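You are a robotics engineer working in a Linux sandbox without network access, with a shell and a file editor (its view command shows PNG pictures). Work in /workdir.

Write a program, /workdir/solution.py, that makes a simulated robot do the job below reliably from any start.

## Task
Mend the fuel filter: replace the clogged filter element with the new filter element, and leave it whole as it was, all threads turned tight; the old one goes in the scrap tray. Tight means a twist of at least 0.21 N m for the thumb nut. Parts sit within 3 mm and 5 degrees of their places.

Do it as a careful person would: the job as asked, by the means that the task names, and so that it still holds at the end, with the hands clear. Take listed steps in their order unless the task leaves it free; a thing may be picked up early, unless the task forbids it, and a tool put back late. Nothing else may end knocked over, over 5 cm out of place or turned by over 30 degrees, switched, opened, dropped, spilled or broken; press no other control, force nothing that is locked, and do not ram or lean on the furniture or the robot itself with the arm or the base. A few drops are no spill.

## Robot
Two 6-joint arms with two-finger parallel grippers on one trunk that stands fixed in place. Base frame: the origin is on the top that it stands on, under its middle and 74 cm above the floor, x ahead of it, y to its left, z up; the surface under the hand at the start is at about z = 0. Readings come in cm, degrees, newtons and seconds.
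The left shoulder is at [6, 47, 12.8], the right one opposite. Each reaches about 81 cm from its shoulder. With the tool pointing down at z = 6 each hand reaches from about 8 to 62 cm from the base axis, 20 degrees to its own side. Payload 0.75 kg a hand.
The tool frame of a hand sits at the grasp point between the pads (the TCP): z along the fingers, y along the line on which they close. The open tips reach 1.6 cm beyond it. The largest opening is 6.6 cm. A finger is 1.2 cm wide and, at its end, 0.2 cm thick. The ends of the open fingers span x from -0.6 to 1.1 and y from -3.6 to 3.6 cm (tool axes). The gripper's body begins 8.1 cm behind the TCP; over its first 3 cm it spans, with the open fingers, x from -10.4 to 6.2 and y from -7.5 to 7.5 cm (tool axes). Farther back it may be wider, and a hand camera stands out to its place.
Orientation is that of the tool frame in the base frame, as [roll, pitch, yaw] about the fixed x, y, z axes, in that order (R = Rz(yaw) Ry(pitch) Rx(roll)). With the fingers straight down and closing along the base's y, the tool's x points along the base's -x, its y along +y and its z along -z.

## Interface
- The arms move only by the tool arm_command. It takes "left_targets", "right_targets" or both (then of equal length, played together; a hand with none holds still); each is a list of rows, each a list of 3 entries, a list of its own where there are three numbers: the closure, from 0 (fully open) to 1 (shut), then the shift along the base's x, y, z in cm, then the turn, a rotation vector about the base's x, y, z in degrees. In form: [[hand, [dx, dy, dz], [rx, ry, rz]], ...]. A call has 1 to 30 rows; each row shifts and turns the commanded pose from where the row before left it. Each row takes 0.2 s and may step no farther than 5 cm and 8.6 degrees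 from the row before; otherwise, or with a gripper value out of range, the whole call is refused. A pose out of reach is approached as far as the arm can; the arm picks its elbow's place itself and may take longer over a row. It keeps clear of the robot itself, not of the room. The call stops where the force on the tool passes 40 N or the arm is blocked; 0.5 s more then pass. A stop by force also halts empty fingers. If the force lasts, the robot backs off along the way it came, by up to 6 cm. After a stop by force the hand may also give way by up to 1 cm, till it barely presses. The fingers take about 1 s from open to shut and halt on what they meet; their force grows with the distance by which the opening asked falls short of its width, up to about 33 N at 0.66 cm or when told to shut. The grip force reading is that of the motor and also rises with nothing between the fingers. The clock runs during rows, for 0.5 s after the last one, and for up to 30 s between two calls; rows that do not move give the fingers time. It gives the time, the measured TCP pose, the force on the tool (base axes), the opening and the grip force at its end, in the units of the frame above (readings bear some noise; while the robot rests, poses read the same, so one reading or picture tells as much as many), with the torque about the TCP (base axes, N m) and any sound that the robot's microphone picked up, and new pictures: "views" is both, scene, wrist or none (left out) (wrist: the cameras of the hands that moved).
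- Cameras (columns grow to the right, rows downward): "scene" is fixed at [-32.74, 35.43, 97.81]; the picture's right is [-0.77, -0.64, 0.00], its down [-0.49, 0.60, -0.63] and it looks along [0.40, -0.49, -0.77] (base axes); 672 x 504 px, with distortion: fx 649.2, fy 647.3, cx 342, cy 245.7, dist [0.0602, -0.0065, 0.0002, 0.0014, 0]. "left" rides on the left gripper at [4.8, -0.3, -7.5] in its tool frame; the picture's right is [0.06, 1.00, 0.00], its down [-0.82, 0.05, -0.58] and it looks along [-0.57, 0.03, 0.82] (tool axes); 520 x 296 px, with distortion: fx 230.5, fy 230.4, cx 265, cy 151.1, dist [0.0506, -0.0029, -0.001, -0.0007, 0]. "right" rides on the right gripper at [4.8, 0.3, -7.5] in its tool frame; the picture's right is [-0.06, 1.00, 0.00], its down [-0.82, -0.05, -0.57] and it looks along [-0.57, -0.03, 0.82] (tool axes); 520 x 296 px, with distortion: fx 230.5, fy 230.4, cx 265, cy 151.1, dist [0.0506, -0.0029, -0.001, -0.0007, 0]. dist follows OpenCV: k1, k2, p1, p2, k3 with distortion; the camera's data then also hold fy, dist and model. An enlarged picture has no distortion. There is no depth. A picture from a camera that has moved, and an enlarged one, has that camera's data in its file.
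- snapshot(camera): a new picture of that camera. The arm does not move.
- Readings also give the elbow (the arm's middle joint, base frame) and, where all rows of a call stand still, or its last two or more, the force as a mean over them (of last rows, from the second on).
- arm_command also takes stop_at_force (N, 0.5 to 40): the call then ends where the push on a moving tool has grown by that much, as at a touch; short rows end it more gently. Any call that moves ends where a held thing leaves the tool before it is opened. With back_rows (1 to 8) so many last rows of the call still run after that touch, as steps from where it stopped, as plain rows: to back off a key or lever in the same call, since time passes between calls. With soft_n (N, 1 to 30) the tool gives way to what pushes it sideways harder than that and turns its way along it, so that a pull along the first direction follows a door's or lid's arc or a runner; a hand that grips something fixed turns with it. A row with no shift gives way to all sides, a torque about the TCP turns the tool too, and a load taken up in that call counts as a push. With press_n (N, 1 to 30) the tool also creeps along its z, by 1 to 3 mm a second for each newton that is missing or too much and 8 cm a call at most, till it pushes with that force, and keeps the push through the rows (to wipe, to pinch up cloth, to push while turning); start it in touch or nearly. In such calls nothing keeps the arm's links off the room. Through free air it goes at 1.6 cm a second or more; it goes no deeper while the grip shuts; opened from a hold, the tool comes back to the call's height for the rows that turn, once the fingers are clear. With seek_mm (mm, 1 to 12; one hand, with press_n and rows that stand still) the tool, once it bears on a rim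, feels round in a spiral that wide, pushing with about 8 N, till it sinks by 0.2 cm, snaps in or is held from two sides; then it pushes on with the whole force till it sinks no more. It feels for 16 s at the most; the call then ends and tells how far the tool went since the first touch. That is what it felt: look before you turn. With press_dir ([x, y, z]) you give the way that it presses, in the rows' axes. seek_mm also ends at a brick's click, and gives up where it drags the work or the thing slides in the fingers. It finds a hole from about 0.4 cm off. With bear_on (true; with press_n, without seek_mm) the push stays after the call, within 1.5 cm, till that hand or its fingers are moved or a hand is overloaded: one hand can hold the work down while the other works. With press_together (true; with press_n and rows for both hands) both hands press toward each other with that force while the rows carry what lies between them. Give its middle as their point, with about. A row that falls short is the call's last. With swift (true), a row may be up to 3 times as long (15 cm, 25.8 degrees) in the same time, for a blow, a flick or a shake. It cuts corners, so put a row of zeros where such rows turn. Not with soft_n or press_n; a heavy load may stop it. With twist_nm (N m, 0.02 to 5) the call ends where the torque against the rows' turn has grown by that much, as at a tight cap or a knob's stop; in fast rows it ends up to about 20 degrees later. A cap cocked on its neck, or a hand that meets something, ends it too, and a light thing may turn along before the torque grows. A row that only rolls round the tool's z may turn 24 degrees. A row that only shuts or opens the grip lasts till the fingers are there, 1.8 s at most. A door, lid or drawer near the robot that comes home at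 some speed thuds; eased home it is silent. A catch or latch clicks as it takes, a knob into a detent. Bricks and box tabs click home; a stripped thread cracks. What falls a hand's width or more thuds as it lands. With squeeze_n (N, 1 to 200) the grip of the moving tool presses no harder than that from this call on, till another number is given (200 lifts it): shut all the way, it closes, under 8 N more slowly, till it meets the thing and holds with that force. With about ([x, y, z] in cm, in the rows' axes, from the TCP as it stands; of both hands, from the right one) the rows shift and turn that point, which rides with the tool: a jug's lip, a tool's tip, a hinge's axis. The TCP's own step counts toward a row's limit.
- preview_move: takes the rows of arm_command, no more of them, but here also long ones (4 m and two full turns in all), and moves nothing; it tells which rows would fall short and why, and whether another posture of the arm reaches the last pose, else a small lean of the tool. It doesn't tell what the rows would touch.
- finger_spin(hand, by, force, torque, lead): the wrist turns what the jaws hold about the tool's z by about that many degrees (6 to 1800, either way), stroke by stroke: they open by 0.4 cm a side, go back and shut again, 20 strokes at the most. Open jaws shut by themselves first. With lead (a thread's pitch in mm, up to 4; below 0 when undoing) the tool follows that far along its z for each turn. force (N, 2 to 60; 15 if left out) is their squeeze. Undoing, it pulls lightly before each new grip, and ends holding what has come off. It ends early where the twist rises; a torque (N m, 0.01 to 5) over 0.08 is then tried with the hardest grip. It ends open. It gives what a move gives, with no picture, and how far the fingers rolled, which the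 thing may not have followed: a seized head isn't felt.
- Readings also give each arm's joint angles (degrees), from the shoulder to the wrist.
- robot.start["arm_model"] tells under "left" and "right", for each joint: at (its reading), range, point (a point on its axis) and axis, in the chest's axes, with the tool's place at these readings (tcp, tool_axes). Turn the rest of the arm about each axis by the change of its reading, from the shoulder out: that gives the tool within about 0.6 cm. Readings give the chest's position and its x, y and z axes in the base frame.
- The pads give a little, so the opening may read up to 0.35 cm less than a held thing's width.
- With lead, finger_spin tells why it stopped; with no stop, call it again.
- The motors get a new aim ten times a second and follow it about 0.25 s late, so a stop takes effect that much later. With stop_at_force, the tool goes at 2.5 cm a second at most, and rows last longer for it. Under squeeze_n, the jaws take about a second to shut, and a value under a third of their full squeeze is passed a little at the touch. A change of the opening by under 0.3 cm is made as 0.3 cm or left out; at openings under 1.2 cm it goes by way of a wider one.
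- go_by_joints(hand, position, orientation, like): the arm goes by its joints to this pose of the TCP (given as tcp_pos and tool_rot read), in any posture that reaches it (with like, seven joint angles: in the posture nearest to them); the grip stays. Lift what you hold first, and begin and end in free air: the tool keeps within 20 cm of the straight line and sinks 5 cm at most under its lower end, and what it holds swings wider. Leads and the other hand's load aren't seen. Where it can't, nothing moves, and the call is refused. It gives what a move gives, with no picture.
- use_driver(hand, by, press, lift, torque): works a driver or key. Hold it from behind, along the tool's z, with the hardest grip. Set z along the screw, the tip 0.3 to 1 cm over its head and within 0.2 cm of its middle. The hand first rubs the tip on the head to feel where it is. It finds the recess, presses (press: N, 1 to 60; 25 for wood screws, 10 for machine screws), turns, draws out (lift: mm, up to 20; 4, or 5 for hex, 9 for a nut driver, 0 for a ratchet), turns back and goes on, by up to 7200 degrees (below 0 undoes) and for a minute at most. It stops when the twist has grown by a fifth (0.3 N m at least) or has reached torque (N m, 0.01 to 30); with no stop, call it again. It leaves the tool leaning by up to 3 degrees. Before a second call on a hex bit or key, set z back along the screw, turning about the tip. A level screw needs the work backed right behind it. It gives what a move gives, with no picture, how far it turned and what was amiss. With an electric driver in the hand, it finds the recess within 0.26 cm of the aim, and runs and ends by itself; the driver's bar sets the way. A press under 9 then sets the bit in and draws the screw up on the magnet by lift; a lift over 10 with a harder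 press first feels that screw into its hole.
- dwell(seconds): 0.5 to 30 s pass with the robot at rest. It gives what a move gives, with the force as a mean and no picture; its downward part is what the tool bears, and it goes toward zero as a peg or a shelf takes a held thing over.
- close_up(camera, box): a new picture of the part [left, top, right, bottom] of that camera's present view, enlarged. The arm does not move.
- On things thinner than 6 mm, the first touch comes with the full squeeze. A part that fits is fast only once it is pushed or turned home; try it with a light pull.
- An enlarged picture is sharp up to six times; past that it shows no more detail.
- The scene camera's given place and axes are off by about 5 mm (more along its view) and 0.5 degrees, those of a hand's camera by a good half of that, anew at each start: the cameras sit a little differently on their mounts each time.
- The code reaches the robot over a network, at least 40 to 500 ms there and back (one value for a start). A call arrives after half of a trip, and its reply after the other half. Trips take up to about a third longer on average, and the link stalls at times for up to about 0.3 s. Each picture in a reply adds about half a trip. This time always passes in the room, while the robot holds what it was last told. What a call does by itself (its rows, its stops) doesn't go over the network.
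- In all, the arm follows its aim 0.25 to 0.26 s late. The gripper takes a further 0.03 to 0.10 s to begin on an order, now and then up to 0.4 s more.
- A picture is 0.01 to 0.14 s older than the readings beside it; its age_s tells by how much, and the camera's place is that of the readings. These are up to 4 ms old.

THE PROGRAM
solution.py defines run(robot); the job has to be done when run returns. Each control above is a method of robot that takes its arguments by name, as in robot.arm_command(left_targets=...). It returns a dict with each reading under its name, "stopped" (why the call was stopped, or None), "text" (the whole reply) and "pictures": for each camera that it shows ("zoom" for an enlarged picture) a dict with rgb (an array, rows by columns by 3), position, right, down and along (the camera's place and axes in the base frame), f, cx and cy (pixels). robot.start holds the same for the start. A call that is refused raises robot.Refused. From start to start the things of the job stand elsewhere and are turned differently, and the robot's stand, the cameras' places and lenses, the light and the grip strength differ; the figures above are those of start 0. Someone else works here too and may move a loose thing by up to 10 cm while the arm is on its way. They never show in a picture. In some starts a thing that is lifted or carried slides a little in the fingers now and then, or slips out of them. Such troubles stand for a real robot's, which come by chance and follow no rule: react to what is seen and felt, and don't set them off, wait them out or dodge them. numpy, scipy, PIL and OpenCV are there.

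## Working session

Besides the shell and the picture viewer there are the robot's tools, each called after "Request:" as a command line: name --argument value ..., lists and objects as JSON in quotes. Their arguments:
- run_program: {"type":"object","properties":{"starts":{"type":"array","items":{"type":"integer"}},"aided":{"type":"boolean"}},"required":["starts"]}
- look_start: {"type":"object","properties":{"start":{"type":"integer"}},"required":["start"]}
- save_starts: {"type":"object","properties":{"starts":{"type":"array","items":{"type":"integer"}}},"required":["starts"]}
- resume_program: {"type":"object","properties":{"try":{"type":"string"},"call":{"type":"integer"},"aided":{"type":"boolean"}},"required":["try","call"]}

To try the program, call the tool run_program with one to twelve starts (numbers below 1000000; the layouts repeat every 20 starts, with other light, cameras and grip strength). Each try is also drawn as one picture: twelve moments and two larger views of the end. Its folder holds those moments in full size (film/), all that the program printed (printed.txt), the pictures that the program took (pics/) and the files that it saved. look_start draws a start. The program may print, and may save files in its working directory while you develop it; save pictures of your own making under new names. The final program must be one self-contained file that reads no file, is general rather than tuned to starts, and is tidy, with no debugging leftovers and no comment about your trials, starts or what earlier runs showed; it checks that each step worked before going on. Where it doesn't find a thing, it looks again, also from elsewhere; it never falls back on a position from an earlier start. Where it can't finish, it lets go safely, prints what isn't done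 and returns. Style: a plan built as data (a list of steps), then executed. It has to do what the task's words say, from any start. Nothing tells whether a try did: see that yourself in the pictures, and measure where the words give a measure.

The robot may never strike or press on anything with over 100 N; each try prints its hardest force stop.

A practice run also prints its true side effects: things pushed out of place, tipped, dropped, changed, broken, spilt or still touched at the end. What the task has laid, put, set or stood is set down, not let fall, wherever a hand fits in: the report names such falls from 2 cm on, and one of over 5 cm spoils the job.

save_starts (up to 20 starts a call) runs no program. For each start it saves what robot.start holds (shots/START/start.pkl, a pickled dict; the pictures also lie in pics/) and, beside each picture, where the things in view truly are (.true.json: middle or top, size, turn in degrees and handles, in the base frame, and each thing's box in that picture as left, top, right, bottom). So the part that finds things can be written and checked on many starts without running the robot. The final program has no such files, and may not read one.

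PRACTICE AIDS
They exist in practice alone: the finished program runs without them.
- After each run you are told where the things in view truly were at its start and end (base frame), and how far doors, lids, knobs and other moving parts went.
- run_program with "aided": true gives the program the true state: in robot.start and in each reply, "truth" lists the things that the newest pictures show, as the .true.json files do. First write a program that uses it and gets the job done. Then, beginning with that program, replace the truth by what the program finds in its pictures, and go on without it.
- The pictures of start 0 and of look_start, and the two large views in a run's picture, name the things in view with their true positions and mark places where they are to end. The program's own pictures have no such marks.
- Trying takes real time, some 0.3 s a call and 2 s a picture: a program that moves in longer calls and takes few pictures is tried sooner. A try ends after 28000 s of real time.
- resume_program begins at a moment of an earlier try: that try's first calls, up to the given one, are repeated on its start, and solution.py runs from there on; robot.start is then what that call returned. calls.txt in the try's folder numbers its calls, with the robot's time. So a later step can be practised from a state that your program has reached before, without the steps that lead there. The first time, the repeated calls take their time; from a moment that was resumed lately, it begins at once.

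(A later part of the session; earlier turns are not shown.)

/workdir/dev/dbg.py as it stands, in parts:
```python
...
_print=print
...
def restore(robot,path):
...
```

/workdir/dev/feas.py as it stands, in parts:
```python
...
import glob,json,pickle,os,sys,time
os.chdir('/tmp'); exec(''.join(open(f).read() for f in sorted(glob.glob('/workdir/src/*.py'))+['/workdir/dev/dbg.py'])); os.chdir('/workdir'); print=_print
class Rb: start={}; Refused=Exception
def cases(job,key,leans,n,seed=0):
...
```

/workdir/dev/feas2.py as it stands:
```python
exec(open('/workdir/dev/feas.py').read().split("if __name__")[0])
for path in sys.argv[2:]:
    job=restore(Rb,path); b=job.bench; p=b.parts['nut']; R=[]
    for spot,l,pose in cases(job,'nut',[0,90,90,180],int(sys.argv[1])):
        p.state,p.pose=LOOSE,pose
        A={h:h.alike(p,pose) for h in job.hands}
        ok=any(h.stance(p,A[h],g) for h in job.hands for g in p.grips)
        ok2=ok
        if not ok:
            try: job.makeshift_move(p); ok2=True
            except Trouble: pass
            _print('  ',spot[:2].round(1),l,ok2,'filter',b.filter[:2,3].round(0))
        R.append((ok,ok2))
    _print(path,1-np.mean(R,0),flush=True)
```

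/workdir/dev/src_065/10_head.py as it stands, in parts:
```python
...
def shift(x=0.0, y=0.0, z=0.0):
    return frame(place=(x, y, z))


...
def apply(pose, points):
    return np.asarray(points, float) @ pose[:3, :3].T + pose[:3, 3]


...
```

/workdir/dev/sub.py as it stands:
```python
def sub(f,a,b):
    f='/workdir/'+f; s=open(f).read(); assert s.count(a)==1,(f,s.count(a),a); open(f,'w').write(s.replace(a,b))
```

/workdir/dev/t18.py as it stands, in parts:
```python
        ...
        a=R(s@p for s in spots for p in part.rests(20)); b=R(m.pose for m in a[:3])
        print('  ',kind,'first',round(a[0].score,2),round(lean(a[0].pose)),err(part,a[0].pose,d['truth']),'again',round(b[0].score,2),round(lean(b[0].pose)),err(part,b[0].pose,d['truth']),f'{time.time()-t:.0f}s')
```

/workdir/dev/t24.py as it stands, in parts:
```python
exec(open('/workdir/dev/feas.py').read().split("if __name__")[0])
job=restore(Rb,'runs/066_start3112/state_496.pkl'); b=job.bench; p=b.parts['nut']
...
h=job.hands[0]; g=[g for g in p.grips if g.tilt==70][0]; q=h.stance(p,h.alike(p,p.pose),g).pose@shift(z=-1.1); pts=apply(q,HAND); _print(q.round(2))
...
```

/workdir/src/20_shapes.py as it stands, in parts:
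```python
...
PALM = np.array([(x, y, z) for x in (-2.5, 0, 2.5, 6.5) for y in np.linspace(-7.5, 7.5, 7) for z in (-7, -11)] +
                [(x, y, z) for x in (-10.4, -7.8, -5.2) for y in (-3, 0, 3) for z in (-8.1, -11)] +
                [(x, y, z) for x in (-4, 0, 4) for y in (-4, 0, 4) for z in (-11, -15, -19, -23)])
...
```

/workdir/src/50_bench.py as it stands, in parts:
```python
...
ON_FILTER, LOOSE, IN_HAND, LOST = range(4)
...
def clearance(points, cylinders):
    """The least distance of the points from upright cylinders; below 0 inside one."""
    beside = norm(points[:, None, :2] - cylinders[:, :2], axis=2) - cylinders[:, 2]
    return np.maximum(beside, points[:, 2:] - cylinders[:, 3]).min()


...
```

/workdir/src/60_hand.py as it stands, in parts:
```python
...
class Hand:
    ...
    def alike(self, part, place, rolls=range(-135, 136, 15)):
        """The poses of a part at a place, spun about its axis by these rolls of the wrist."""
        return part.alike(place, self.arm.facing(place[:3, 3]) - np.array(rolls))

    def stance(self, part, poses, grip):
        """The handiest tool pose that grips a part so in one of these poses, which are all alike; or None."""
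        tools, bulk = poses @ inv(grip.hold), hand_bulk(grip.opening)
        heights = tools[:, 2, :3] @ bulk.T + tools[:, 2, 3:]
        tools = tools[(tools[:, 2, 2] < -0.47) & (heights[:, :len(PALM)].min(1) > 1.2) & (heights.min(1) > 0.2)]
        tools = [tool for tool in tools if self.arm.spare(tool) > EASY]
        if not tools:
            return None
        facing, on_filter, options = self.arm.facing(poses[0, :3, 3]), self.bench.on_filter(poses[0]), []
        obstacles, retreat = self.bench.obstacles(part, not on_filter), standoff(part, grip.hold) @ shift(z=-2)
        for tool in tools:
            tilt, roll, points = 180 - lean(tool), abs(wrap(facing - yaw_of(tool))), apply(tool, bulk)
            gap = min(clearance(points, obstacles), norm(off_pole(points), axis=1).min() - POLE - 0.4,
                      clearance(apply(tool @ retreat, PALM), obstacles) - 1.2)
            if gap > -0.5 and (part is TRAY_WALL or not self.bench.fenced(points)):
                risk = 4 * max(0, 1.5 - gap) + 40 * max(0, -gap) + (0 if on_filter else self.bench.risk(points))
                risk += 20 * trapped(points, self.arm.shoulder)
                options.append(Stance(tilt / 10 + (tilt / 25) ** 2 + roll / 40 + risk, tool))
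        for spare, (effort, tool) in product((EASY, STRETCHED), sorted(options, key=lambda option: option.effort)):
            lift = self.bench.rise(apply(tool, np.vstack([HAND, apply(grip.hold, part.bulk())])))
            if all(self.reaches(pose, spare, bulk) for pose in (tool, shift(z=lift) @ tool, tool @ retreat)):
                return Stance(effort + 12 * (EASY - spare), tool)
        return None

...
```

```bash
cd /workdir && python3 - <<'P'
exec(open('dev/sub.py').read())
sub('src/60_hand.py','''        for tool in tools:
            tilt, roll, points''','''        swept = np.vstack([PALM + share * retreat[:3, 3] for share in (0, 0.5, 1)])
        for tool in tools:
            tilt, roll, points''')
sub('src/60_hand.py',"clearance(apply(tool @ retreat, PALM), obstacles) - 1.2)","clearance(apply(tool, swept), obstacles) - 1.2)")
P
python3 dev/t24.py | head -14
cat > dev/feas3.py <<'P'
src=sys_src=__import__('sys').argv[1]
exec(open('/workdir/dev/feas.py').read().split("if __name__")[0].replace('/workdir/src/',src+'/'))
for path in sys.argv[3:]:
    job=restore(Rb,path); b=job.bench; line=path.split('/')[1]; t=time.time()
    for key,leans in (('nut',[0,90,90,180]),('cover',[0,90,139.4,180]),('new',[90])):
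        p=b.parts[key]; st=p.state,p.pose; R=[]
        for spot,l,pose in cases(job,key,leans,int(sys.argv[2])):
            p.state,p.pose=LOOSE,pose; A={h:h.alike(p,pose) for h in job.hands}
            R.append(any(h.stance(p,A[h],g) for h in job.hands for g in [*p.grips,*p.makeshifts]))
        p.state,p.pose=st; line+=f' | {key} {1-np.mean(R):.3f}'
    _print(line,f'{time.time()-t:.0f}s',flush=True)
P
S="runs/066_start3112/state_496.pkl $(ls runs/066_start3116/state_647.pkl) $(ls runs/066_start3119/state_* | sort -t_ -k3 -n | sed -n 8p) $(ls runs/066_start3123/state_* | sort -t_ -k3 -n | sed -n 8p)"
export OMP_NUM_THREADS=1 OPENBLAS_NUM_THREADS=1
(python3 dev/feas3.py /workdir/dev/src_065 150 $S > /tmp/a & python3 dev/feas3.py /workdir/src 150 $S > /tmp/b; wait); cat /tmp/a /tmp/b
```

```text
[26.26  4.91  0.  ] [7.7  0.2  1.61]
left -60 11.547321882333744 [[ 0.81  0.33 -0.48  8.72]
 [ 0.29 -0.94 -0.17  0.56]
 [-0.5   0.   -0.86  2.64]
 [ 0.    0.    0.    1.  ]] [14.14 12.86  1.61] 90.0
tool [8.72 0.56 2.64] gap palm 3.0 fingers 2.5 stud top in tool [  9.85   1.75 -18.8 ] wrist [18.21  3.92 19.89] [  73.03   28.43   95.17   37.81   57.89 -102.7 ]
back [10.43  1.17  5.75] gap palm 1.2 fingers 4.3 stud top in tool [  9.85   1.75 -15.2 ] wrist [19.92  4.52 23.  ] [  70.7    25.29   93.7    36.11   62.82 -101.61]
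goal [11.38  1.5   7.48] gap palm 2.2 fingers 5.3 stud top in tool [  9.85   1.75 -13.2 ] wrist [20.87  4.86 24.73] [  69.41   23.78   92.52   35.3    65.69 -101.05]
held up [11.14  1.36  8.89] gap palm 2.4 fingers 5.0 stud top in tool [ 10.8    1.7  -12.12] wrist [20.63  4.72 26.14] [ 69.76  22.75  91.24  34.86  67.46 -99.42]
11.5 ('left', -60, 3.1, np.float64(30.29408747420078))
12.5 ('right', -60, 3.1, np.float64(30.29408747420078))
22.0 ('right', 70, 3.1, np.float64(20.294087474257623))
23.0 ('left', 70, 3.1, np.float64(20.294087474257623))
[[ 6.   46.98  8.  ]
066_start3112 | nut 0.000 | cover 0.013 | new 0.000 7s
066_start3116 | nut 0.087 | cover 0.080 | new 0.047 26s
066_start3119 | nut 0.087 | cover 0.113 | new 0.027 20s
066_start3123 | nut 0.000 | cover 0.000 | new 0.000 10s
066_start3112 | nut 0.007 | cover 0.020 | new 0.000 11s
066_start3116 | nut 0.113 | cover 0.087 | new 0.047 47s
066_start3119 | nut 0.093 | cover 0.127 | new 0.027 38s
066_start3123 | nut 0.040 | cover 0.000 | new 0.007 17s
```

```bash
cd /workdir && python3 - <<'P'
exec(open('dev/sub.py').read())
sub('src/60_hand.py',"swept = np.vstack([PALM + share * retreat[:3, 3] for share in (0, 0.5, 1)])","swept = np.vstack([apply(retreat @ shift(z=z), PALM) for z in (0, 2)])")
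P
python3 dev/t24.py | sed -n '2p;10,14p'
S="runs/066_start3112/state_496.pkl $(ls runs/066_start3116/state_647.pkl) $(ls runs/066_start3119/state_* | sort -t_ -k3 -n | sed -n 8p) $(ls runs/066_start3123/state_* | sort -t_ -k3 -n | sed -n 8p)"
export OMP_NUM_THREADS=1 OPENBLAS_NUM_THREADS=1
python3 dev/feas3.py /workdir/src 150 $S; python3 dev/feas2.py 150 runs/066_start3116/state_647.pkl
```

```text
left -60 14.494781053208193 [[ 0.81  0.33 -0.48  8.72]
14.5 ('left', -60, 3.1, np.float64(30.29408747420078))
15.5 ('right', -60, 3.1, np.float64(30.29408747420078))
[[ 6.   46.98  8.  ]
 [ 6.   46.98 12.8 ]
 [10.53 41.73 42.59]
066_start3112 | nut 0.000 | cover 0.013 | new 0.000 8s
066_start3116 | nut 0.087 | cover 0.080 | new 0.047 34s
066_start3119 | nut 0.087 | cover 0.120 | new 0.027 32s
066_start3123 | nut 0.000 | cover 0.000 | new 0.007 14s
   [-11.1  -4. ] 180 False filter [11. -9.]
   [-12.6  -2.5] 180 False filter [11. -9.]
   [-13.7   4.9] 180 False filter [11. -9.]
   [0.5 7.7] 90 False filter [11. -9.]
   [-6.6 -7.8] 90 True filter [11. -9.]
   [10.2  6.8] 0 True filter [11. -9.]
   [-0.6 -8. ] 90 True filter [11. -9.]
   [ 0.2 -8.2] 90 True filter [11. -9.]
   [-15.1  -4.3] 90 False filter [11. -9.]
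   [ 3.1 -5.6] 0 False filter [11. -9.]
   [8.6 1.8] 180 False filter [11. -9.]
   [-10.5  -7. ] 90 True filter [11. -9.]
   [-9.7 -2.8] 0 False filter [11. -9.]
   [-12.9  -9. ] 90 True filter [11. -9.]
   [4.9 6.8] 90 False filter [11. -9.]
   [-13.5   2.4] 0 False filter [11. -9.]
   [-10.1  -1. ] 180 False filter [11. -9.]
   [10.3  1.5] 180 False filter [11. -9.]
   [-11.1  -8.1] 90 True filter [11. -9.]
   [10.7 -0.3] 0 False filter [11. -9.]
   [-8.8 -5.5] 0 False filter [11. -9.]
   [-12.4  -0.1] 90 False filter [11. -9.]
   [-9.3 -5.7] 90 True filter [11. -9.]
   [-5.7 -3.2] 0 False filter [11. -9.]
runs/066_start3116/state_647.pkl [0.16 0.11]Traceback (most recent call last):
  File "/workdir/dev/t24.py", line 13, in <module>
    h=job.hands[0]; g=[g for g in p.grips if g.tilt==70][0]; q=h.stance(p,h.alike(p,p.pose),g).pose@shift(z=-1.1); pts=apply(q,HAND); _print(q.round(2))
                                                               ^^^^^^^^^^^^^^^^^^^^^^^^^^^^^^^^^^^^
AttributeError: 'NoneType' object has no attribute 'pose'
```

```bash
cd /workdir && for r in runs/066_start31{14,15,16,18,19,20,26,28} runs/061_start31{00,04,10}; do echo "== $r"; grep -E "DROP (cover|new)|TRUTH moved (filter cover|new)|released (cover|new)" $r/log.txt | sed -E 's/^\[[0-9]+s #([0-9]+)\] */\1 /; s/  */ /g; s/TRUTH moved (filter )?//; s/filter \[.*//; s/(filter )?element//; s/\[[^]]*\] ->/->/; s/ to -?[0-9]+//' | grep -v -E "released [a-z]+ +3" | tr '\n' ';' | cut -c1-900; echo; done
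```

```text
== runs/066_start3114
162 released cover 1 [ -4.59 -19.33 3.01] lean 0;164 cover -> [ -4.8 -19.4 2.9] tilt 0;237 DROP new  [ 9.3 -15.11 20.24] lean 4 ;240 new  -> [ 9.1 -18.3 4.6] tilt 13;322 released new  0 [12.26 -9.93 6. ] lean 0;325 new  -> [ 12. -10. 5.9] tilt 0;347 DROP cover [ -4.43 -19.35 9.19] lean 0 ;350 cover -> [ -5. -21.5 2.9] tilt 0;407 released cover 0 [12.36 -9.84 9.73] lean 0;410 cover -> [ 12. -10. 9.7] tilt 0;

== runs/066_start3115
214 cover -> [ 3.2 -27.8 2.9] tilt 0;268 new  -> [ 15.8 -23.2 4.1] tilt 0;337 released new  0 [12.73 -9.69 6.15] lean 0;340 new  -> [ 12. -10. 5.9] tilt 0;368 DROP cover [12.57 -9.74 18.97] lean 0 ;371 new  -> [12.2 -9.8 6. ] tilt 3;371 cover -> [ 10.7 -11.3 11.7] tilt 42;397 DROP cover [ 11.18 -11.01 18.11] lean 43 ;400 cover -> [ 12.5 -11.8 11.7] tilt 42;427 DROP cover [ 12.26 -11.16 20.93] lean 35 ;430 cover -> [ 16. -19.8 3.2] tilt 139;517 released cover 1 [ 19.54 -33.05 3.62] lean 89;572 released cover 1 [ -4.61 -26.93 2.85] lean 1;636 released cover 0 [12.67 -9.64 9.73] lean 0;669 cover -> [ 12. -10. 9.7] tilt 0;

== runs/066_start3116
179 DROP cover [ 19.3 -21.35 18.38] lean 0 ;182 cover -> [ 21.4 -25.2 2.9] tilt 0;301 DROP new  [ 10.38 -13.86 20.48] lean 3 ;304 new  -> [ 9. -23.1 2.7] tilt 90;363 released new  1 [ 15.08 -32.99 4.02] lean 0;367 new  -> [ 16.4 -33.5 4.1] tilt 0;445 released new  0 [11.03 -9.46 5.98] lean 0;448 new  -> [ 12. -10. 5.9] tilt 0;470 DROP cover [ 17.56 -17.44 17.83] lean 0 ;473 cover -> [ 24. -27.3 3.2] tilt 139;527 released cover 1 [ -0. -28.49 3.5 ] lean 90;531 cover -> [ 1.3 -29.3 3.7] tilt 90;581 released cover 1 [ 31.92 -29.74 3.12] lean 1;584 cover -> [ 32.7 -30. 2.9] tilt 0;644 released cover 0 [11. -9.42 9.78] lean 1;647 cover -> [ 12. -10. 9.7] tilt 0;

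== runs/066_start3118
150 released cover 1 [ 8.95 -25.42 3. ] lean 0;152 cover -> [ 8.4 -25.6 2.9] tilt 0;227 new  -> [ 20.2 -27. 4.1] tilt 0;264 DROP new  [12.43 -9.75 18.88] lean 0 ;267 new  -> [ 12. -10. 5.9] tilt 0;291 DROP new  [12.46 -9.89 10.3 ] lean 0 ;317 DROP new  [12.68 -9.45 20.02] lean 1 ;390 released new  0 [12.45 -9.85 6. ] lean 0;393 new  -> [ 12. -10. 5.9] tilt 0;441 released cover 0 [12.56 -9.73 9.75] lean 0;444 cover -> [12.1 -9.9 9.7] tilt 0;

== runs/066_start3119
146 DROP cover [23.65 18.2 5.96] lean 1 ;149 cover -> [21.9 18.9 2.9] tilt 0;253 new  -> [11.6 20.4 4.1] tilt 0;277 DROP new  [12.4 20.12 6.44] lean 1 ;306 DROP new  [12.34 20.2 14.32] lean 0 ;309 new  -> [11.3 20.8 4.1] tilt 0;404 released new  0 [13.65 4.86 5.99] lean 0;407 new  -> [13. 5. 5.9] tilt 0;458 released cover 0 [13.6 4.89 9.8 ] lean 0;461 cover -> [13. 5.1 9.7] tilt 0;

== runs/066_start3120
168 released cover 1 [ 23.99 -19.52 3.08] lean 0;170 cover -> [ 24.1 -19.9 2.9] tilt 0;249 DROP new  [11.45 -9.77 18.67] lean 0 ;252 new  -> [ 12. -10. 5.9] tilt 0;277 DROP new  [11.28 -9.39 17.65] lean 0 ;351 released new  0 [11.49 -9.64 5.97] lean 0;354 new  -> [ 12. -10. 5.9] tilt 0;413 released cover 0 [11.4 -9.61 9.74] lean 0;416 cover -> [ 11.9 -10. 9.7] tilt 0;

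== runs/066_start3126
190 released cover 1 [15. 15.08 2.94] lean 0;192 cover -> [14.6 15.4 2.9] tilt 0;273 DROP new  [ 26.27 -13.16 6.88] lean 0 ;346 released new  0 [27.03 5.16 6.07] lean 0;349 new  -> [27. 5. 5.9] tilt 0;376 DROP cover [14.89 15.31 13.28] lean 0 ;389 cover -> [17.5 21.6 2.9] tilt 0;457 released cover 0 [27.48 4.79 9.77] lean 0;460 cover -> [27. 5.1 9.7] tilt 0;

== runs/066_start3128
136 DROP cover [22.71 -4.6 9.56] lean 0 ;141 new  -> [ 20.8 -24.7 4.1] tilt 0;141 cover -> [ 25.5 -20. 3.6] tilt 90;222 DROP new  [ 19.41 -20.92 16.32] lean 0 ;225 new  -> [ 17.5 -25.7 4.1] tilt 0;225 cover -> [ 27.2 -19. 3.7] tilt 90;296 released new  0 [11.38 -9.81 6.05] lean 0;299 new  -> [ 12. -10. 5.9] tilt 0;322 cover -> [ 26.8 -19.3 3.6] tilt 90;346 released cover 1 [ -0.05 -14.59 2.86] lean 2;350 cover -> [ 0.5 -14.8 2.9] tilt 0;412 released cover 0 [11.42 -9.8 9.75] lean 0;415 cover -> [ 12. -10. 9.7] tilt 0;

== runs/061_start3100
166 released cover 1 [ 24.1 -13.5 2.99] lean 0;168 cover -> [ 24.3 -13.8 2.9] tilt 0;278 released new  0 [11.56 -9.71 5.95] lean 0;281 new  -> [ 11.9 -10. 5.9] tilt 0;304 DROP cover [ 20.78 -12.24 20.84] lean 1 ;307 cover -> [ 26.5 -13.8 2.9] tilt 0;372 released cover 0 [11.53 -9.76 9.72] lean 0;375 cover -> [ 12. -10.1 9.7] tilt 0;

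== runs/061_start3104
173 released cover 1 [13.53 19.45 3. ] lean 0;175 cover -> [13.6 19.7 2.9] tilt 0;294 released new  0 [26.96 4.89 6.07] lean 0;297 new  -> [27. 5. 5.9] tilt 0;319 DROP cover [19.54 11.49 17.12] lean 0 ;322 cover -> [19.4 14.6 2.9] tilt 0;389 released cover 0 [26.93 4.92 9.77] lean 0;392 cover -> [27. 5.1 9.7] tilt 0;

== runs/061_start3110
163 DROP cover [13.53 17.98 6.1 ] lean 0 ;166 cover -> [13.6 19.3 2.9] tilt 0;246 DROP new  [28.55 -8.6 16.61] lean 1 ;249 new  -> [ 31. -12.9 4.1] tilt 0;328 released new  0 [26.54 5.07 6.07] lean 0;331 new  -> [27. 5. 5.9] tilt 0;381 released cover 0 [26.65 5.04 9.73] lean 0;384 cover -> [27. 5.1 9.7] tilt 0;
```

```bash
cd /workdir && ls dev src && cat clean.sh && cat dev/t22.py && diff -r src dev/src_065
```

```text
dev:
__pycache__
at.sh
cal.py
clean_039.py
clean_046.py
clean_058.py
clean_065.py
dbg.py
err.py
exp1.py
exp10.py
exp11.py
exp2.py
exp3.py
exp4.py
exp5.py
exp6.py
exp7.py
exp8.py
exp9.py
feas.py
feas2.py
feas3.py
geo.pkl
geo.py
geo2.py
lay.py
lg.sh
lgs.sh
lib.py
lib0.py
maps.py
mk.sh
mock.py
plot.py
pole.py
refit.py
res9.py
src_029
src_034
src_038
src_050
src_056
src_060
src_065
stage.py
stage2.py
stress.py
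sub.py
t1.py
t10.py
t11.py
t12.py
t13.py
t14.py
t15.py
t16.py
t17.py
t18.py
t19.py
t2.py
t20.py
t21.py
t22.py
t23.py
t24.py
t3.py
t4.py
t5.py
t6.py
t7.py
t8.py
t9.py
tbare.py
tcls.py
tfind.py
trk.py

src:
10_head.py
20_shapes.py
30_vision.py
35_finding.py
40_arm.py
45_eyes.py
50_bench.py
60_hand.py
65_nut.py
70_job.py
cd /workdir; python3 - <<'P'
import glob
open('solution.py','w').write('\n\n\n'.join(open(f).read().strip('\n') for f in sorted(glob.glob('src/*.py')))+'\n')
P
python3 -m py_compile solution.py
def run(robot):
    job=restore(robot,'/workdir/runs/061_start3108/state_578.pkl')
    for step in ENDING+PLAN[9:]+ENDING: carry_out(job,step)
diff -r src/20_shapes.py dev/src_065/20_shapes.py
156c156
<                 [(x, y, z) for x in (-4, 0, 4) for y in (-4, 0, 4) for z in (-11, -15, -19, -23)])
---
>                 [(x, y, z) for x in (-4, 4) for y in (-4, 0, 4) for z in (-11, -15, -19, -23)])
diff -r src/50_bench.py dev/src_065/50_bench.py
121c121
<         return self.filter is not None and apart(place, self.filter) < 4.5 and place[2, 3] > 1.5
---
>         return apart(place, self.filter) < 4.5 and place[2, 3] > 1.5
diff -r src/60_hand.py dev/src_065/60_hand.py
21c21
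<         self.barred = []  # the poses at which, or on the way to which, the arm was stopped
---
>         self.barred = []  # the poses from which the robot's own body has kept the hand
26c26
<     def check(self, through, *goals):
---
>     def check(self, through):
29a30,32
>         if self.arm.hemmed_in:
>             self.barred.append(self.arm.pose())
>             self.arm.play([shift(*1.5 * heading(bearing(self.arm.aim[:2, 3]))) @ self.arm.aim @ shift(z=-1.5)])
31,33d33
<             self.barred += [pose for pose in (self.arm.pose(), *goals) if not self.bench.on_filter(pose)]
<             if self.arm.hemmed_in:
<                 self.arm.play([shift(*1.5 * heading(bearing(self.arm.aim[:2, 3]))) @ self.arm.aim @ shift(z=-1.5)])
37c37
<         self.check(self.arm.follow(straight([self.arm.pose(), goal], pace)), goal)
---
>         self.check(self.arm.follow(straight([self.arm.pose(), goal], pace)))
64,65c64,68
<         self.check(self.arm.follow(straight([start, first], 1.2) + straight([first, *way[1:-1], last], 2.6) +
<                                    straight([last, goal], 1.2) + [goal]), goal)
---
>         through = self.arm.follow(straight([start, first], 1.2) + straight([first, *way[1:-1], last], 2.6) +
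>                                   straight([last, goal], 1.2) + [goal])
>         if self.arm.hemmed_in:
>             self.barred.append(goal)
>         self.check(through)
130,131c133
<         obstacles, retreat = self.bench.obstacles(part, not on_filter), standoff(part, grip.hold) @ shift(z=-2)
<         swept = np.vstack([apply(retreat @ shift(z=z), PALM) for z in (0, 2)])
---
>         obstacles = self.bench.obstacles(part, not on_filter)
134,135c136
<             gap = min(clearance(points, obstacles), norm(off_pole(points), axis=1).min() - POLE - 0.4,
<                       clearance(apply(tool, swept), obstacles) - 1.2)
---
>             gap = min(clearance(points, obstacles), norm(off_pole(points), axis=1).min() - POLE - 0.4)
142c143,144
<             if all(self.reaches(pose, spare, bulk) for pose in (tool, shift(z=lift) @ tool, tool @ retreat)):
---
>             way = tool, shift(z=lift) @ tool, tool @ standoff(part, grip.hold) @ shift(z=-2)
>             if all(self.reaches(pose, spare, bulk) for pose in way):
```

```bash
cd /workdir && cat src/10_head.py src/20_shapes.py src/40_arm.py
```

```text
"""Replace the element of a fuel filter: nut off, cover off, elements swapped, cover on, nut tight.

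Lengths are in cm and angles in degrees. Poses are 4 x 4 matrices in the base frame.
"""
from collections import namedtuple
from itertools import product

import cv2
import numpy as np
from numpy.linalg import inv, norm
from scipy.ndimage import maximum_filter1d
from scipy.optimize import least_squares
from scipy.sparse.csgraph import dijkstra
from scipy.spatial.transform import Rotation


class Trouble(Exception):
    """A step did not work out, but may be tried again."""


# ---------------------------------------------------------------- geometry

UP = np.array([0.0, 0.0, 1.0])


def unit(v):
    return v / (norm(v, axis=-1, keepdims=True) + 1e-12)


def frame(rotation=None, place=(0, 0, 0)):
    pose = np.eye(4)
    pose[:3, 3] = place
    if rotation is not None:
        pose[:3, :3] = rotation
    return pose


def shift(x=0.0, y=0.0, z=0.0):
    return frame(place=(x, y, z))


def turn(x=0.0, y=0.0, z=0.0):
    return frame(cv2.Rodrigues(np.radians(np.array([x, y, z], float)))[0])


def from_vector(v):
    """The pose with this shift and rotation vector."""
    return shift(*v[:3]) @ turn(*v[3:])


def to_vector(pose):
    return np.r_[pose[:3, 3], Rotation.from_matrix(pose[:3, :3]).as_rotvec(degrees=True)]


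def change(a, b):
    """The shift and the turn, both in base axes, that lead from pose a to pose b."""
    return to_vector(frame(b[:3, :3] @ a[:3, :3].T, b[:3, 3] - a[:3, 3]))


def changed(pose, v):
    return frame(turn(*v[3:])[:3, :3] @ pose[:3, :3], pose[:3, 3] + v[:3])


def apply(pose, points):
    return np.asarray(points, float) @ pose[:3, :3].T + pose[:3, 3]


def axes_frame(axes, place):
    u, _, vt = np.linalg.svd(np.array(axes, float).T)
    return frame(u @ vt, place)


def bearing(v):
    return np.degrees(np.arctan2(v[1], v[0]))


def heading(angle):
    return np.array([np.cos(np.radians(angle)), np.sin(np.radians(angle)), 0.0])


def wrap(angle):
    return (angle + 180) % 360 - 180


def lean(pose):
    """The angle between the pose's z and the upright."""
    return np.degrees(np.arccos(np.clip(pose[2, 2], -1, 1)))


def swing(a, b):
    """The least rotation that takes direction a to direction b."""
    return frame(Rotation.align_vectors([b], [a])[0].as_matrix())


def straight(corners, pace):
    """Poses along straight lines through the corners, the first left out, at most pace cm or 7 degrees apart."""
    poses = []
    for a, b in zip(corners, corners[1:]):
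        step = change(a, b)
        count = int(max(norm(step[:3]) / pace, norm(step[3:]) / 7)) + 1
        poses += [changed(a, step * (k + 1) / count) for k in range(count)]
    return poses


def apart(a, b):
    """The level distance between two poses."""
    return norm(a[:2, 3] - b[:2, 3])


def yaw_of(pose):
    """The bearing square to the pose's y: for a hand, the way that its camera looks."""
    return bearing(pose[:2, 1]) - 90


def hand_pose(place, yaw, tilt=0.0):
    """Fingers down, the camera looking toward yaw, the tips raised that way by tilt."""
    return shift(*place) @ turn(z=yaw) @ turn(y=180 - tilt)


# ---------------------------------------------------------------- shapes

# What an edge looks like, going from inside a shape to outside it.
DARK, BRASS, BRIGHT, EITHER = range(4)
# An edge point is a row: place (3), tangent (3), outward direction (3), tone.


class Lathe:
    """A turned shape. Its profile runs from the top's middle outward and down.

    Each corner is (radius, height, tone of the outline from there on, tone of the ring there).
    A face seen at a slant whose sine is under gloss mirrors the room, and so is outside the outline.
    """

    def __init__(self, *corners, gloss=0.0):
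        self.corners, self.gloss = np.array([corner[:2] for corner in corners], float), gloss
        self.outlines = [corner[2] for corner in corners]
        self.rings = [corner[3] if len(corner) > 3 else None for corner in corners]
        self.sides = np.diff(self.corners, axis=0)
        self.normals = unit(np.c_[-self.sides[:, 1], self.sides[:, 0]])
        self.radius, self.height = self.corners.max(0)

    @staticmethod
    def spun(profile, angles):
        """(radial, axial) pairs as vectors at these angles round the axis."""
        profile = np.broadcast_to(profile, (len(angles), 2))
        return np.c_[profile[:, 0] * np.cos(angles), profile[:, 0] * np.sin(angles), profile[:, 1]]

    def edges(self, eye):
        rows = []
        for k in range(1, len(self.sides)):
            count = max(20, int(38 * np.sqrt(self.corners[k, 0])))
            angles = (np.arange(count) + 0.5) * 2 * np.pi / count
            points = self.spun(self.corners[k], angles)
            before, after = ((unit(eye - points) * self.spun(normal, angles)).sum(1) > self.gloss
                             for normal in self.normals[k - 1:k + 1])
            if self.rings[k] is not None:
                tone, shown = self.rings[k], before | after
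                outward = -unit(np.where(after[:, None], self.sides[k], self.sides[k - 1]))
            elif self.outlines[k] is not None and self.normals[k - 1] @ self.sides[k] < 0:
                tone, shown, outward = self.outlines[k], before != after, self.normals[k - 1] + self.normals[k]
            else:
                continue
            tangents = self.spun((1, 0), angles + np.pi / 2)
            rows.append(np.c_[points, tangents, self.spun(outward, angles), np.full(count, tone)][shown])
        for corner, side, normal, tone in zip(self.corners, self.sides, self.normals, self.outlines):
            if tone is None or normal[0] < 0.3 or norm(side) < 0.25:
                continue
            depth = self.gloss / 2 * norm(eye - (0, 0, corner[1])) - normal[1] * (eye[2] - corner[1])
            graze = (corner[0] + depth / normal[0]) / (norm(eye[:2]) + 1e-6)
            if abs(graze) < 0.97:
                count = max(1, int(norm(side) / 0.35))
                along = corner + np.outer((np.arange(count) + 0.5) / count, side)
                for sign in (1, -1):
                    angles = np.full(count, np.arctan2(eye[1], eye[0]) + sign * np.arccos(graze))
                    rows.append(np.c_[self.spun(along, angles), self.spun(unit(side), angles),
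                                      self.spun(normal, angles), np.full(count, tone)])
        return np.vstack(rows)

    def hides(self, eye, points):
        length = norm(eye - points, axis=1)
        (x, y, z), (dx, dy, dz) = points.T, unit(eye - points).T
        hidden = np.zeros(len(points), bool)
        for (r0, z0), (r1, z1) in zip(self.corners[:-1], self.corners[1:]):
            if z0 == z1:
                t = (z0 - z) / (dz + 1e-12)
                radius = np.hypot(x + t * dx, y + t * dy)
                hidden |= (t > 0.06) & (t < length) & (radius >= min(r0, r1)) & (radius <= max(r0, r1))
                continue
            slope = (r1 - r0) / (z1 - z0)
            radius = r0 + slope * (z - z0)
            a = dx * dx + dy * dy - (slope * dz) ** 2 + 1e-12
            b = x * dx + y * dy - radius * slope * dz
            square = b * b - a * (x * x + y * y - radius * radius)
            for sign in (1, -1):
                t = (-b + sign * np.sqrt(np.maximum(square, 0))) / a
                within = (z + t * dz >= min(z0, z1)) & (z + t * dz <= max(z0, z1))
                hidden |= (square > 1e-6) & (t > 0.06) & (t < length) & within
        return hidden


class Flat:
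    """A shape given by fixed edges, which hides nothing."""

    def __init__(self, edges):
        self.rows = np.vstack(edges)

    def edges(self, eye):
        return self.rows

    def hides(self, eye, points):
        return np.zeros(len(points), bool)


def straight_edge(a, b, outward, tone, count):
    a, b = np.array(a, float), np.array(b, float)
    points = a + np.outer(np.linspace(0.08, 0.9, count), b - a)
    return np.c_[points, np.tile(np.r_[unit(b - a), outward, tone], (count, 1))]


class Plate(Flat):
    """The filter's black foot with its four bright bolts."""

    HALF = np.array([6.53, 5.03])

    def __init__(self):
        angles = np.arange(12) * np.pi / 6
        outward, tangents = Lathe.spun((1, 0), angles), Lathe.spun((1, 0), angles + np.pi / 2)
        super().__init__([np.c_[(5.45 * a, 3.95 * b, 0.82) + 0.447 * outward, tangents, outward, np.full(12, BRIGHT)]
                          for a in (1, -1) for b in (1, -1)])

    def edges(self, eye):
        rows = [self.rows]
        for outward in np.array([[1, 0], [0, 1], [-1, 0], [0, -1]]):
            middle, half = outward * self.HALF, outward[::-1] * self.HALF
            z = 0.0 if (eye[:2] - middle) @ outward > 0 else 0.62
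            rows.append(straight_edge([*(middle - half), z], [*(middle + half), z], [*outward, 0], DARK, 20))
        return np.vstack(rows)


def finger_edges(width):
    """The outline of both fingertips in the tool frame, as the hand's camera sees it."""
    lines = [((0.6, 0.0, 1.577), (-0.205, 0.0, 1.568), (0, -1, 1)),
             ((-0.205, 0.0, 1.568), (-1.147, 0.265, -0.944), (-1, -1, 0)),
             ((0.808, 0.018, 1.576), (1.219, 0.916, -0.443), (1, 0, 1))]
    gap = np.array([0, width / 2, 0])
    return Flat([straight_edge((a + gap) * side, (b + gap) * side, outward * side, DARK, 14)
                 for a, b, outward in lines for side in np.array([[1, 1, 1], [1, -1, 1]])])


def element(pleats, caps):
    """pleats is the tone of their outline, and caps that of the end caps against them."""
    return Lathe((0.9, 0, None), (0.9, 8.2, None, BRIGHT), (2.62, 8.2, DARK), (2.7, 8.12, DARK), (2.7, 7.9, caps),
                 (2.6, 7.9, pleats), (2.6, 0.3, None), (2.7, 0.3, caps), (2.7, 0.08, DARK), (2.62, 0, DARK),
                 (0.9, 0, None, DARK), (0.9, 8.2, None))


NUT = Lathe((0.425, 0, None), (0.425, 1.8, None, BRASS), (1.526, 1.8, BRASS), (1.606, 1.72, BRASS),
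            (1.606, 0.66, BRASS), (1.526, 0.58, BRASS), (1.0, 0.58, BRASS), (1.0, 0, BRASS, EITHER),
            (0.425, 0, None, DARK), (0.425, 1.8, None))
COVER = Lathe((0.6, 3.6, None), (0.6, 5.72, None), (0.68, 5.8, None, EITHER), (1.5, 5.8, DARK), (1.6, 5.7, DARK),
              (1.6, 4.02, None), (3.55, 4.02, DARK), (3.7, 3.87, DARK), (3.7, 0, DARK), (3.38, 0, None, DARK),
              (3.38, 3.6, None), (0.6, 3.6, None), gloss=0.2)
NEW_ELEMENT, OLD_ELEMENT = element(BRASS, DARK), element(DARK, EITHER)
BOWL = Lathe((0, 13.9, None), (0.4, 13.9, None), (0.4, 12.2, None), (0.52, 12.2, None), (0.52, 1.8, None),
             (3.05, 1.8, None), (3.05, 7.45, None, BRIGHT), (3.25, 7.45, None), (3.25, 6.7, None),
             (3.83, 6.7, EITHER), (3.83, 1.1, None, DARK), (3.84, 0.65, None), (0, 0.65, None))
PLATE = Plate()

# One finger's bulk in the tool frame, y counted from its pad.
FINGER = np.array([(x * half, y, z) for half, thick, z in ((0.7, 0.25, 1.7), (1.4, 1.2, -1.0), (1.9, 3.2, -4.0))
                   for x in (1, -1) for y in (-0.05, thick)])
# The bulk behind the fingers: the rail with the camera on its near side, the bracket on its far side, the wrist.
PALM = np.array([(x, y, z) for x in (-2.5, 0, 2.5, 6.5) for y in np.linspace(-7.5, 7.5, 7) for z in (-7, -11)] +
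                [(x, y, z) for x in (-10.4, -7.8, -5.2) for y in (-3, 0, 3) for z in (-8.1, -11)] +
                [(x, y, z) for x in (-4, 0, 4) for y in (-4, 0, 4) for z in (-11, -15, -19, -23)])
OPEN_WIDTH = 6.6


def hand_bulk(opening):
    return np.vstack([PALM] + [(FINGER + (0, opening / 2, 0)) * (1, side, 1) for side in (1, -1)])


HAND = hand_bulk(OPEN_WIDTH)


# ---------------------------------------------------------------- arms

JOINTS = [0, 1, 3, 4, 5, 6]
LEAST_BEND = 10.0  # the wrist is kept from lining up with the forearm
STILL = np.array([0.06, 0.12, 0.15, 0.12, 0.15, 0.2])


class Arm:
    """One arm, driven in true poses.

    Its joints read off by `offsets`, and friction keeps each `slack` behind its aim.
    Both are learnt while it works.
    """

    def __init__(self, link, side):
        self.link, self.side = link, side
        start = link.reply
        model = start["arm_model"][side]
        chest = axes_frame(start["chest axes"], start["chest position"])
        self.zero = np.array(model["at"])[JOINTS]
        self.limits = np.array(model["range"])[JOINTS]
        self.limits[4, 0] = LEAST_BEND
        self.points = apply(chest, model["point"])[JOINTS]
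        self.axes = unit(np.array(model["axis"])[JOINTS] @ chest[:3, :3].T)
        self.home = chest @ axes_frame(model["tool_axes"], model["tcp"])
        self.shoulder = self.points[1]
        self.wrist = apply(inv(self.home), self.points[4])
        self.span = norm(self.points[2] - self.shoulder) + norm(self.points[4] - self.points[2])
        self.roll_sign = np.sign(self.axes[5] @ self.home[:3, 2])
        self.offsets = np.zeros(6)
        self.slack = np.array([0.25, 0.7, 0.6, 0.2, 0.15, 0.3])
        self.way, self.bias = np.zeros(6), np.zeros(6)
        self.goal, self.moved = self.joints(), np.zeros(6, bool)
        self.mount = self.given_mount = inv(self.reading()) @ given_pose(link.robot.start["pictures"][side])
        self.aim = self.holding(self.joints())
        self.closure, self.emptied, self.hemmed_in = 0.0, False, False

    def value(self, name):
        return np.array(self.link.reply[f"{self.side}_{name}"])

    def reading(self):
        rotation = Rotation.from_euler("xyz", self.value("tool_rot"), degrees=True)
        return frame(rotation.as_matrix(), self.value("tcp_pos"))

    def joints(self):
        """The joint readings, refined by the finer reading of the tool's place."""
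        joints = self.value("joint angles")[JOINTS]
        pose, jacobian = self.chain(joints)
        weights = np.array([10, 10, 10, 1, 1, 1])
        rows = np.r_[jacobian * weights[:, None], np.eye(6)]
        errors = np.r_[change(pose, self.reading()) * weights, np.zeros(6)]
        return joints + np.linalg.lstsq(rows, errors, rcond=None)[0]

    def chain(self, joints):
        """The tool's pose and the arm's Jacobian at these joint angles."""
        pose, axes, points = np.eye(4), [], []
        for axis, point, angle in zip(self.axes, self.points, joints - self.zero):
            axes.append(pose[:3, :3] @ axis)
            points.append(apply(pose, point))
            rotation = cv2.Rodrigues(axis * np.radians(angle))[0]
            pose = pose @ frame(rotation, point - rotation @ point)
        pose = pose @ self.home
        levers = np.radians(np.cross(axes, pose[:3, 3] - np.array(points)))
        return pose, np.c_[levers, axes].T

    def pose(self):
        return self.chain(self.joints() + self.offsets)[0]

    def holding(self, joints):
        """The command under which the arm, sagging at shoulder and elbow, rests at these readings."""
        reach = norm(apply(self.chain(joints)[0], self.wrist)[:2] - self.shoulder[:2])
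        return self.chain(joints - np.array([0, 0.034 * reach - 0.55, 0.7, 0, 0, 0]))[0]

    def facing(self, place):
        return bearing(np.asarray(place)[:2] - self.shoulder[:2])

    def rolled(self):
        """The wrist's roll about the tool's z."""
        return self.joints()[5] * self.roll_sign

    def spare(self, pose):
        """How much farther than to this pose the arm could stretch."""
        return self.span - norm(apply(pose, self.wrist) - self.shoulder)

    def leeway(self, joints):
        """How far the joints are from their limits."""
        return min((joints - self.limits[:, 0]).min(), (self.limits[:, 1] - joints).min())

    def solve(self, pose, near=None):
        """The joint readings at a pose, elbow up, or just short of it at full stretch; None if out of reach."""
        wrist, short = apply(pose, self.wrist), max(0.0, 0.8 - self.spare(pose))
        if short > 2:
            return None
        pose = shift(*short * unit(self.shoulder - wrist)) @ pose
        joints = near
        if near is None:
            waist = wrap(self.facing(wrist) - self.facing(self.points[4])) * self.axes[0, 2]
            joints = np.array([self.zero[0] + waist, 15, 70, 0, 80, 0])
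            joints[5] = to_vector(inv(self.chain(joints)[0]) @ pose)[5] * self.roll_sign
        for _ in range(25):
            reached, jacobian = self.chain(joints + self.offsets)
            error = change(reached, pose)
            if norm(error) < 0.01:
                joints = wrap(joints) if near is None else joints
                return joints if self.leeway(joints) > 2 else None
            step = np.linalg.lstsq(jacobian, error, rcond=None)[0]
            joints = joints + step * min(1.0, 30 / abs(step).max())
        return None

    def play(self, aims, **options):
        """Command these poses, one a row. True if the arm went through all of them."""
        rows = []
        for aim in aims:
            step = change(self.aim, aim)
            count = int(max(norm(step[:3]) / 4.9, norm(step[3:]) / 8.4)) + 1
            rows += [[self.closure, (step[:3] / count).tolist(), (step[3:] / count).tolist()]] * count
            self.aim = aim
        return self.send(rows, **options)

    def send(self, rows, **options):
        for first in range(0, len(rows), 30):
            targets = {f"{self.side}_targets": rows[first:first + 30]}
            reply = self.link.call("arm_command", **targets, **options)
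            self.emptied, self.hemmed_in = "left the tool" in str(reply["stopped"]), "robot's body" in reply["text"]
            if reply["stopped"] or "out of reach" in reply["text"]:
                self.aim = self.holding(self.joints())
                return False
        return True

    def follow(self, poses, **options):
        """Go through these poses, each joint's aim leading it by its slack. True if the arm went through."""
        aims, last = [], self.joints()
        self.goal, self.moved = last, np.zeros(6, bool)
        for pose in poses:
            self.goal = self.solve(pose, self.goal)
            if self.goal is None:
                raise Trouble(f"the {self.side} arm cannot reach {pose[:3, 3].round(1)}")
            moving = abs(self.goal - last) > STILL
            self.way = np.where(moving, np.sign(self.goal - last), self.way)
            last, self.moved = np.where(moving, self.goal, last), self.moved | moving
            aims.append(self.holding(self.goal + self.bias + self.way * self.slack))
        return self.play(aims, **options)

    def learn(self):
        """After a short move through free air, correct slack and bias by where the joints came to rest."""
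        error = np.clip(self.joints() - self.goal, -0.5, 0.5)
        self.slack = np.clip(self.slack - 0.3 * error * self.way * self.moved, 0.05, 1.5)
        self.bias = np.clip(self.bias - 0.3 * error, -0.8, 0.8)

    def relax(self):
        """Stop pushing."""
        self.way = np.zeros(6)
        self.play([self.holding(self.joints() + self.bias)])

    def trim(self):
        """In free air, rock the joints ever less, so that they come to rest on their aim."""
        centre = self.joints() + self.bias
        pose, jacobian = self.chain(centre)
        way = np.sign(np.linalg.solve(jacobian, np.r_[0, 0, 0, heading(self.facing(pose[:3, 3]) + 45)]))
        sizes = [1.0, 1.0, -1.0, -1.0, 0.8, 0.8, -0.65, -0.65, 0.5, 0.5, -0.4, -0.4, 0.2, 0.0]
        through = self.play([self.holding(centre + size * way * (1.6 * self.slack + 0.3)) for size in sizes])
        self.aim, self.way, self.bias = self.holding(self.joints()), np.zeros(6), np.zeros(6)
        return through

    def between(self, start, goal):
        """Poses on the way that the joints take from start to goal."""
        first, last = self.solve(start, self.joints()), self.solve(goal)
        if first is None or last is None:
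            raise Trouble(f"the {self.side} arm cannot reach {goal[:3, 3].round(1)}")
        count = int((abs(last - first) / (3, 3, 4, 6, 6, 7)).max()) + 2
        return [self.chain(joints + self.offsets)[0] for joints in np.linspace(first, last, count)]

    def swung(self, pose, ahead, up):
        """The pose, moved about this far ahead and up by waist and shoulder alone."""
        lever = pose[:3, 3] - self.shoulder
        rise = np.cross(heading(self.facing(apply(pose, self.wrist))), UP) * up / max(norm(lever[:2]), 15)
        sweep = -UP * np.sign(lever[1]) * ahead / max(abs(lever[1]), 15)
        rotation = turn(*np.degrees(sweep)) @ turn(*np.degrees(rise))
        return shift(*self.shoulder) @ rotation @ shift(*-self.shoulder) @ pose

    def grip(self, width):
        """Set the fingers to this opening; 0 shuts them. Returns the opening that they end at."""
        self.closure = float(np.clip(1 - width / OPEN_WIDTH, 0, 1))
        self.play([self.aim] * 2)
        return float(self.value("width"))

    def roll(self, angle, pace=23.0, rest=0, **options):
        """Roll about the tool's own axis, then stand still for some rows. True if the arm went through."""
        count = int(abs(angle) / pace) + 1
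        rows = [[self.closure, [0, 0, 0], (self.aim[:3, 2] * angle / count).tolist()]] * count
        self.aim = self.aim @ turn(z=angle)
        return self.send(rows + [[self.closure, [0, 0, 0], [0, 0, 0]]] * rest, **options)
```

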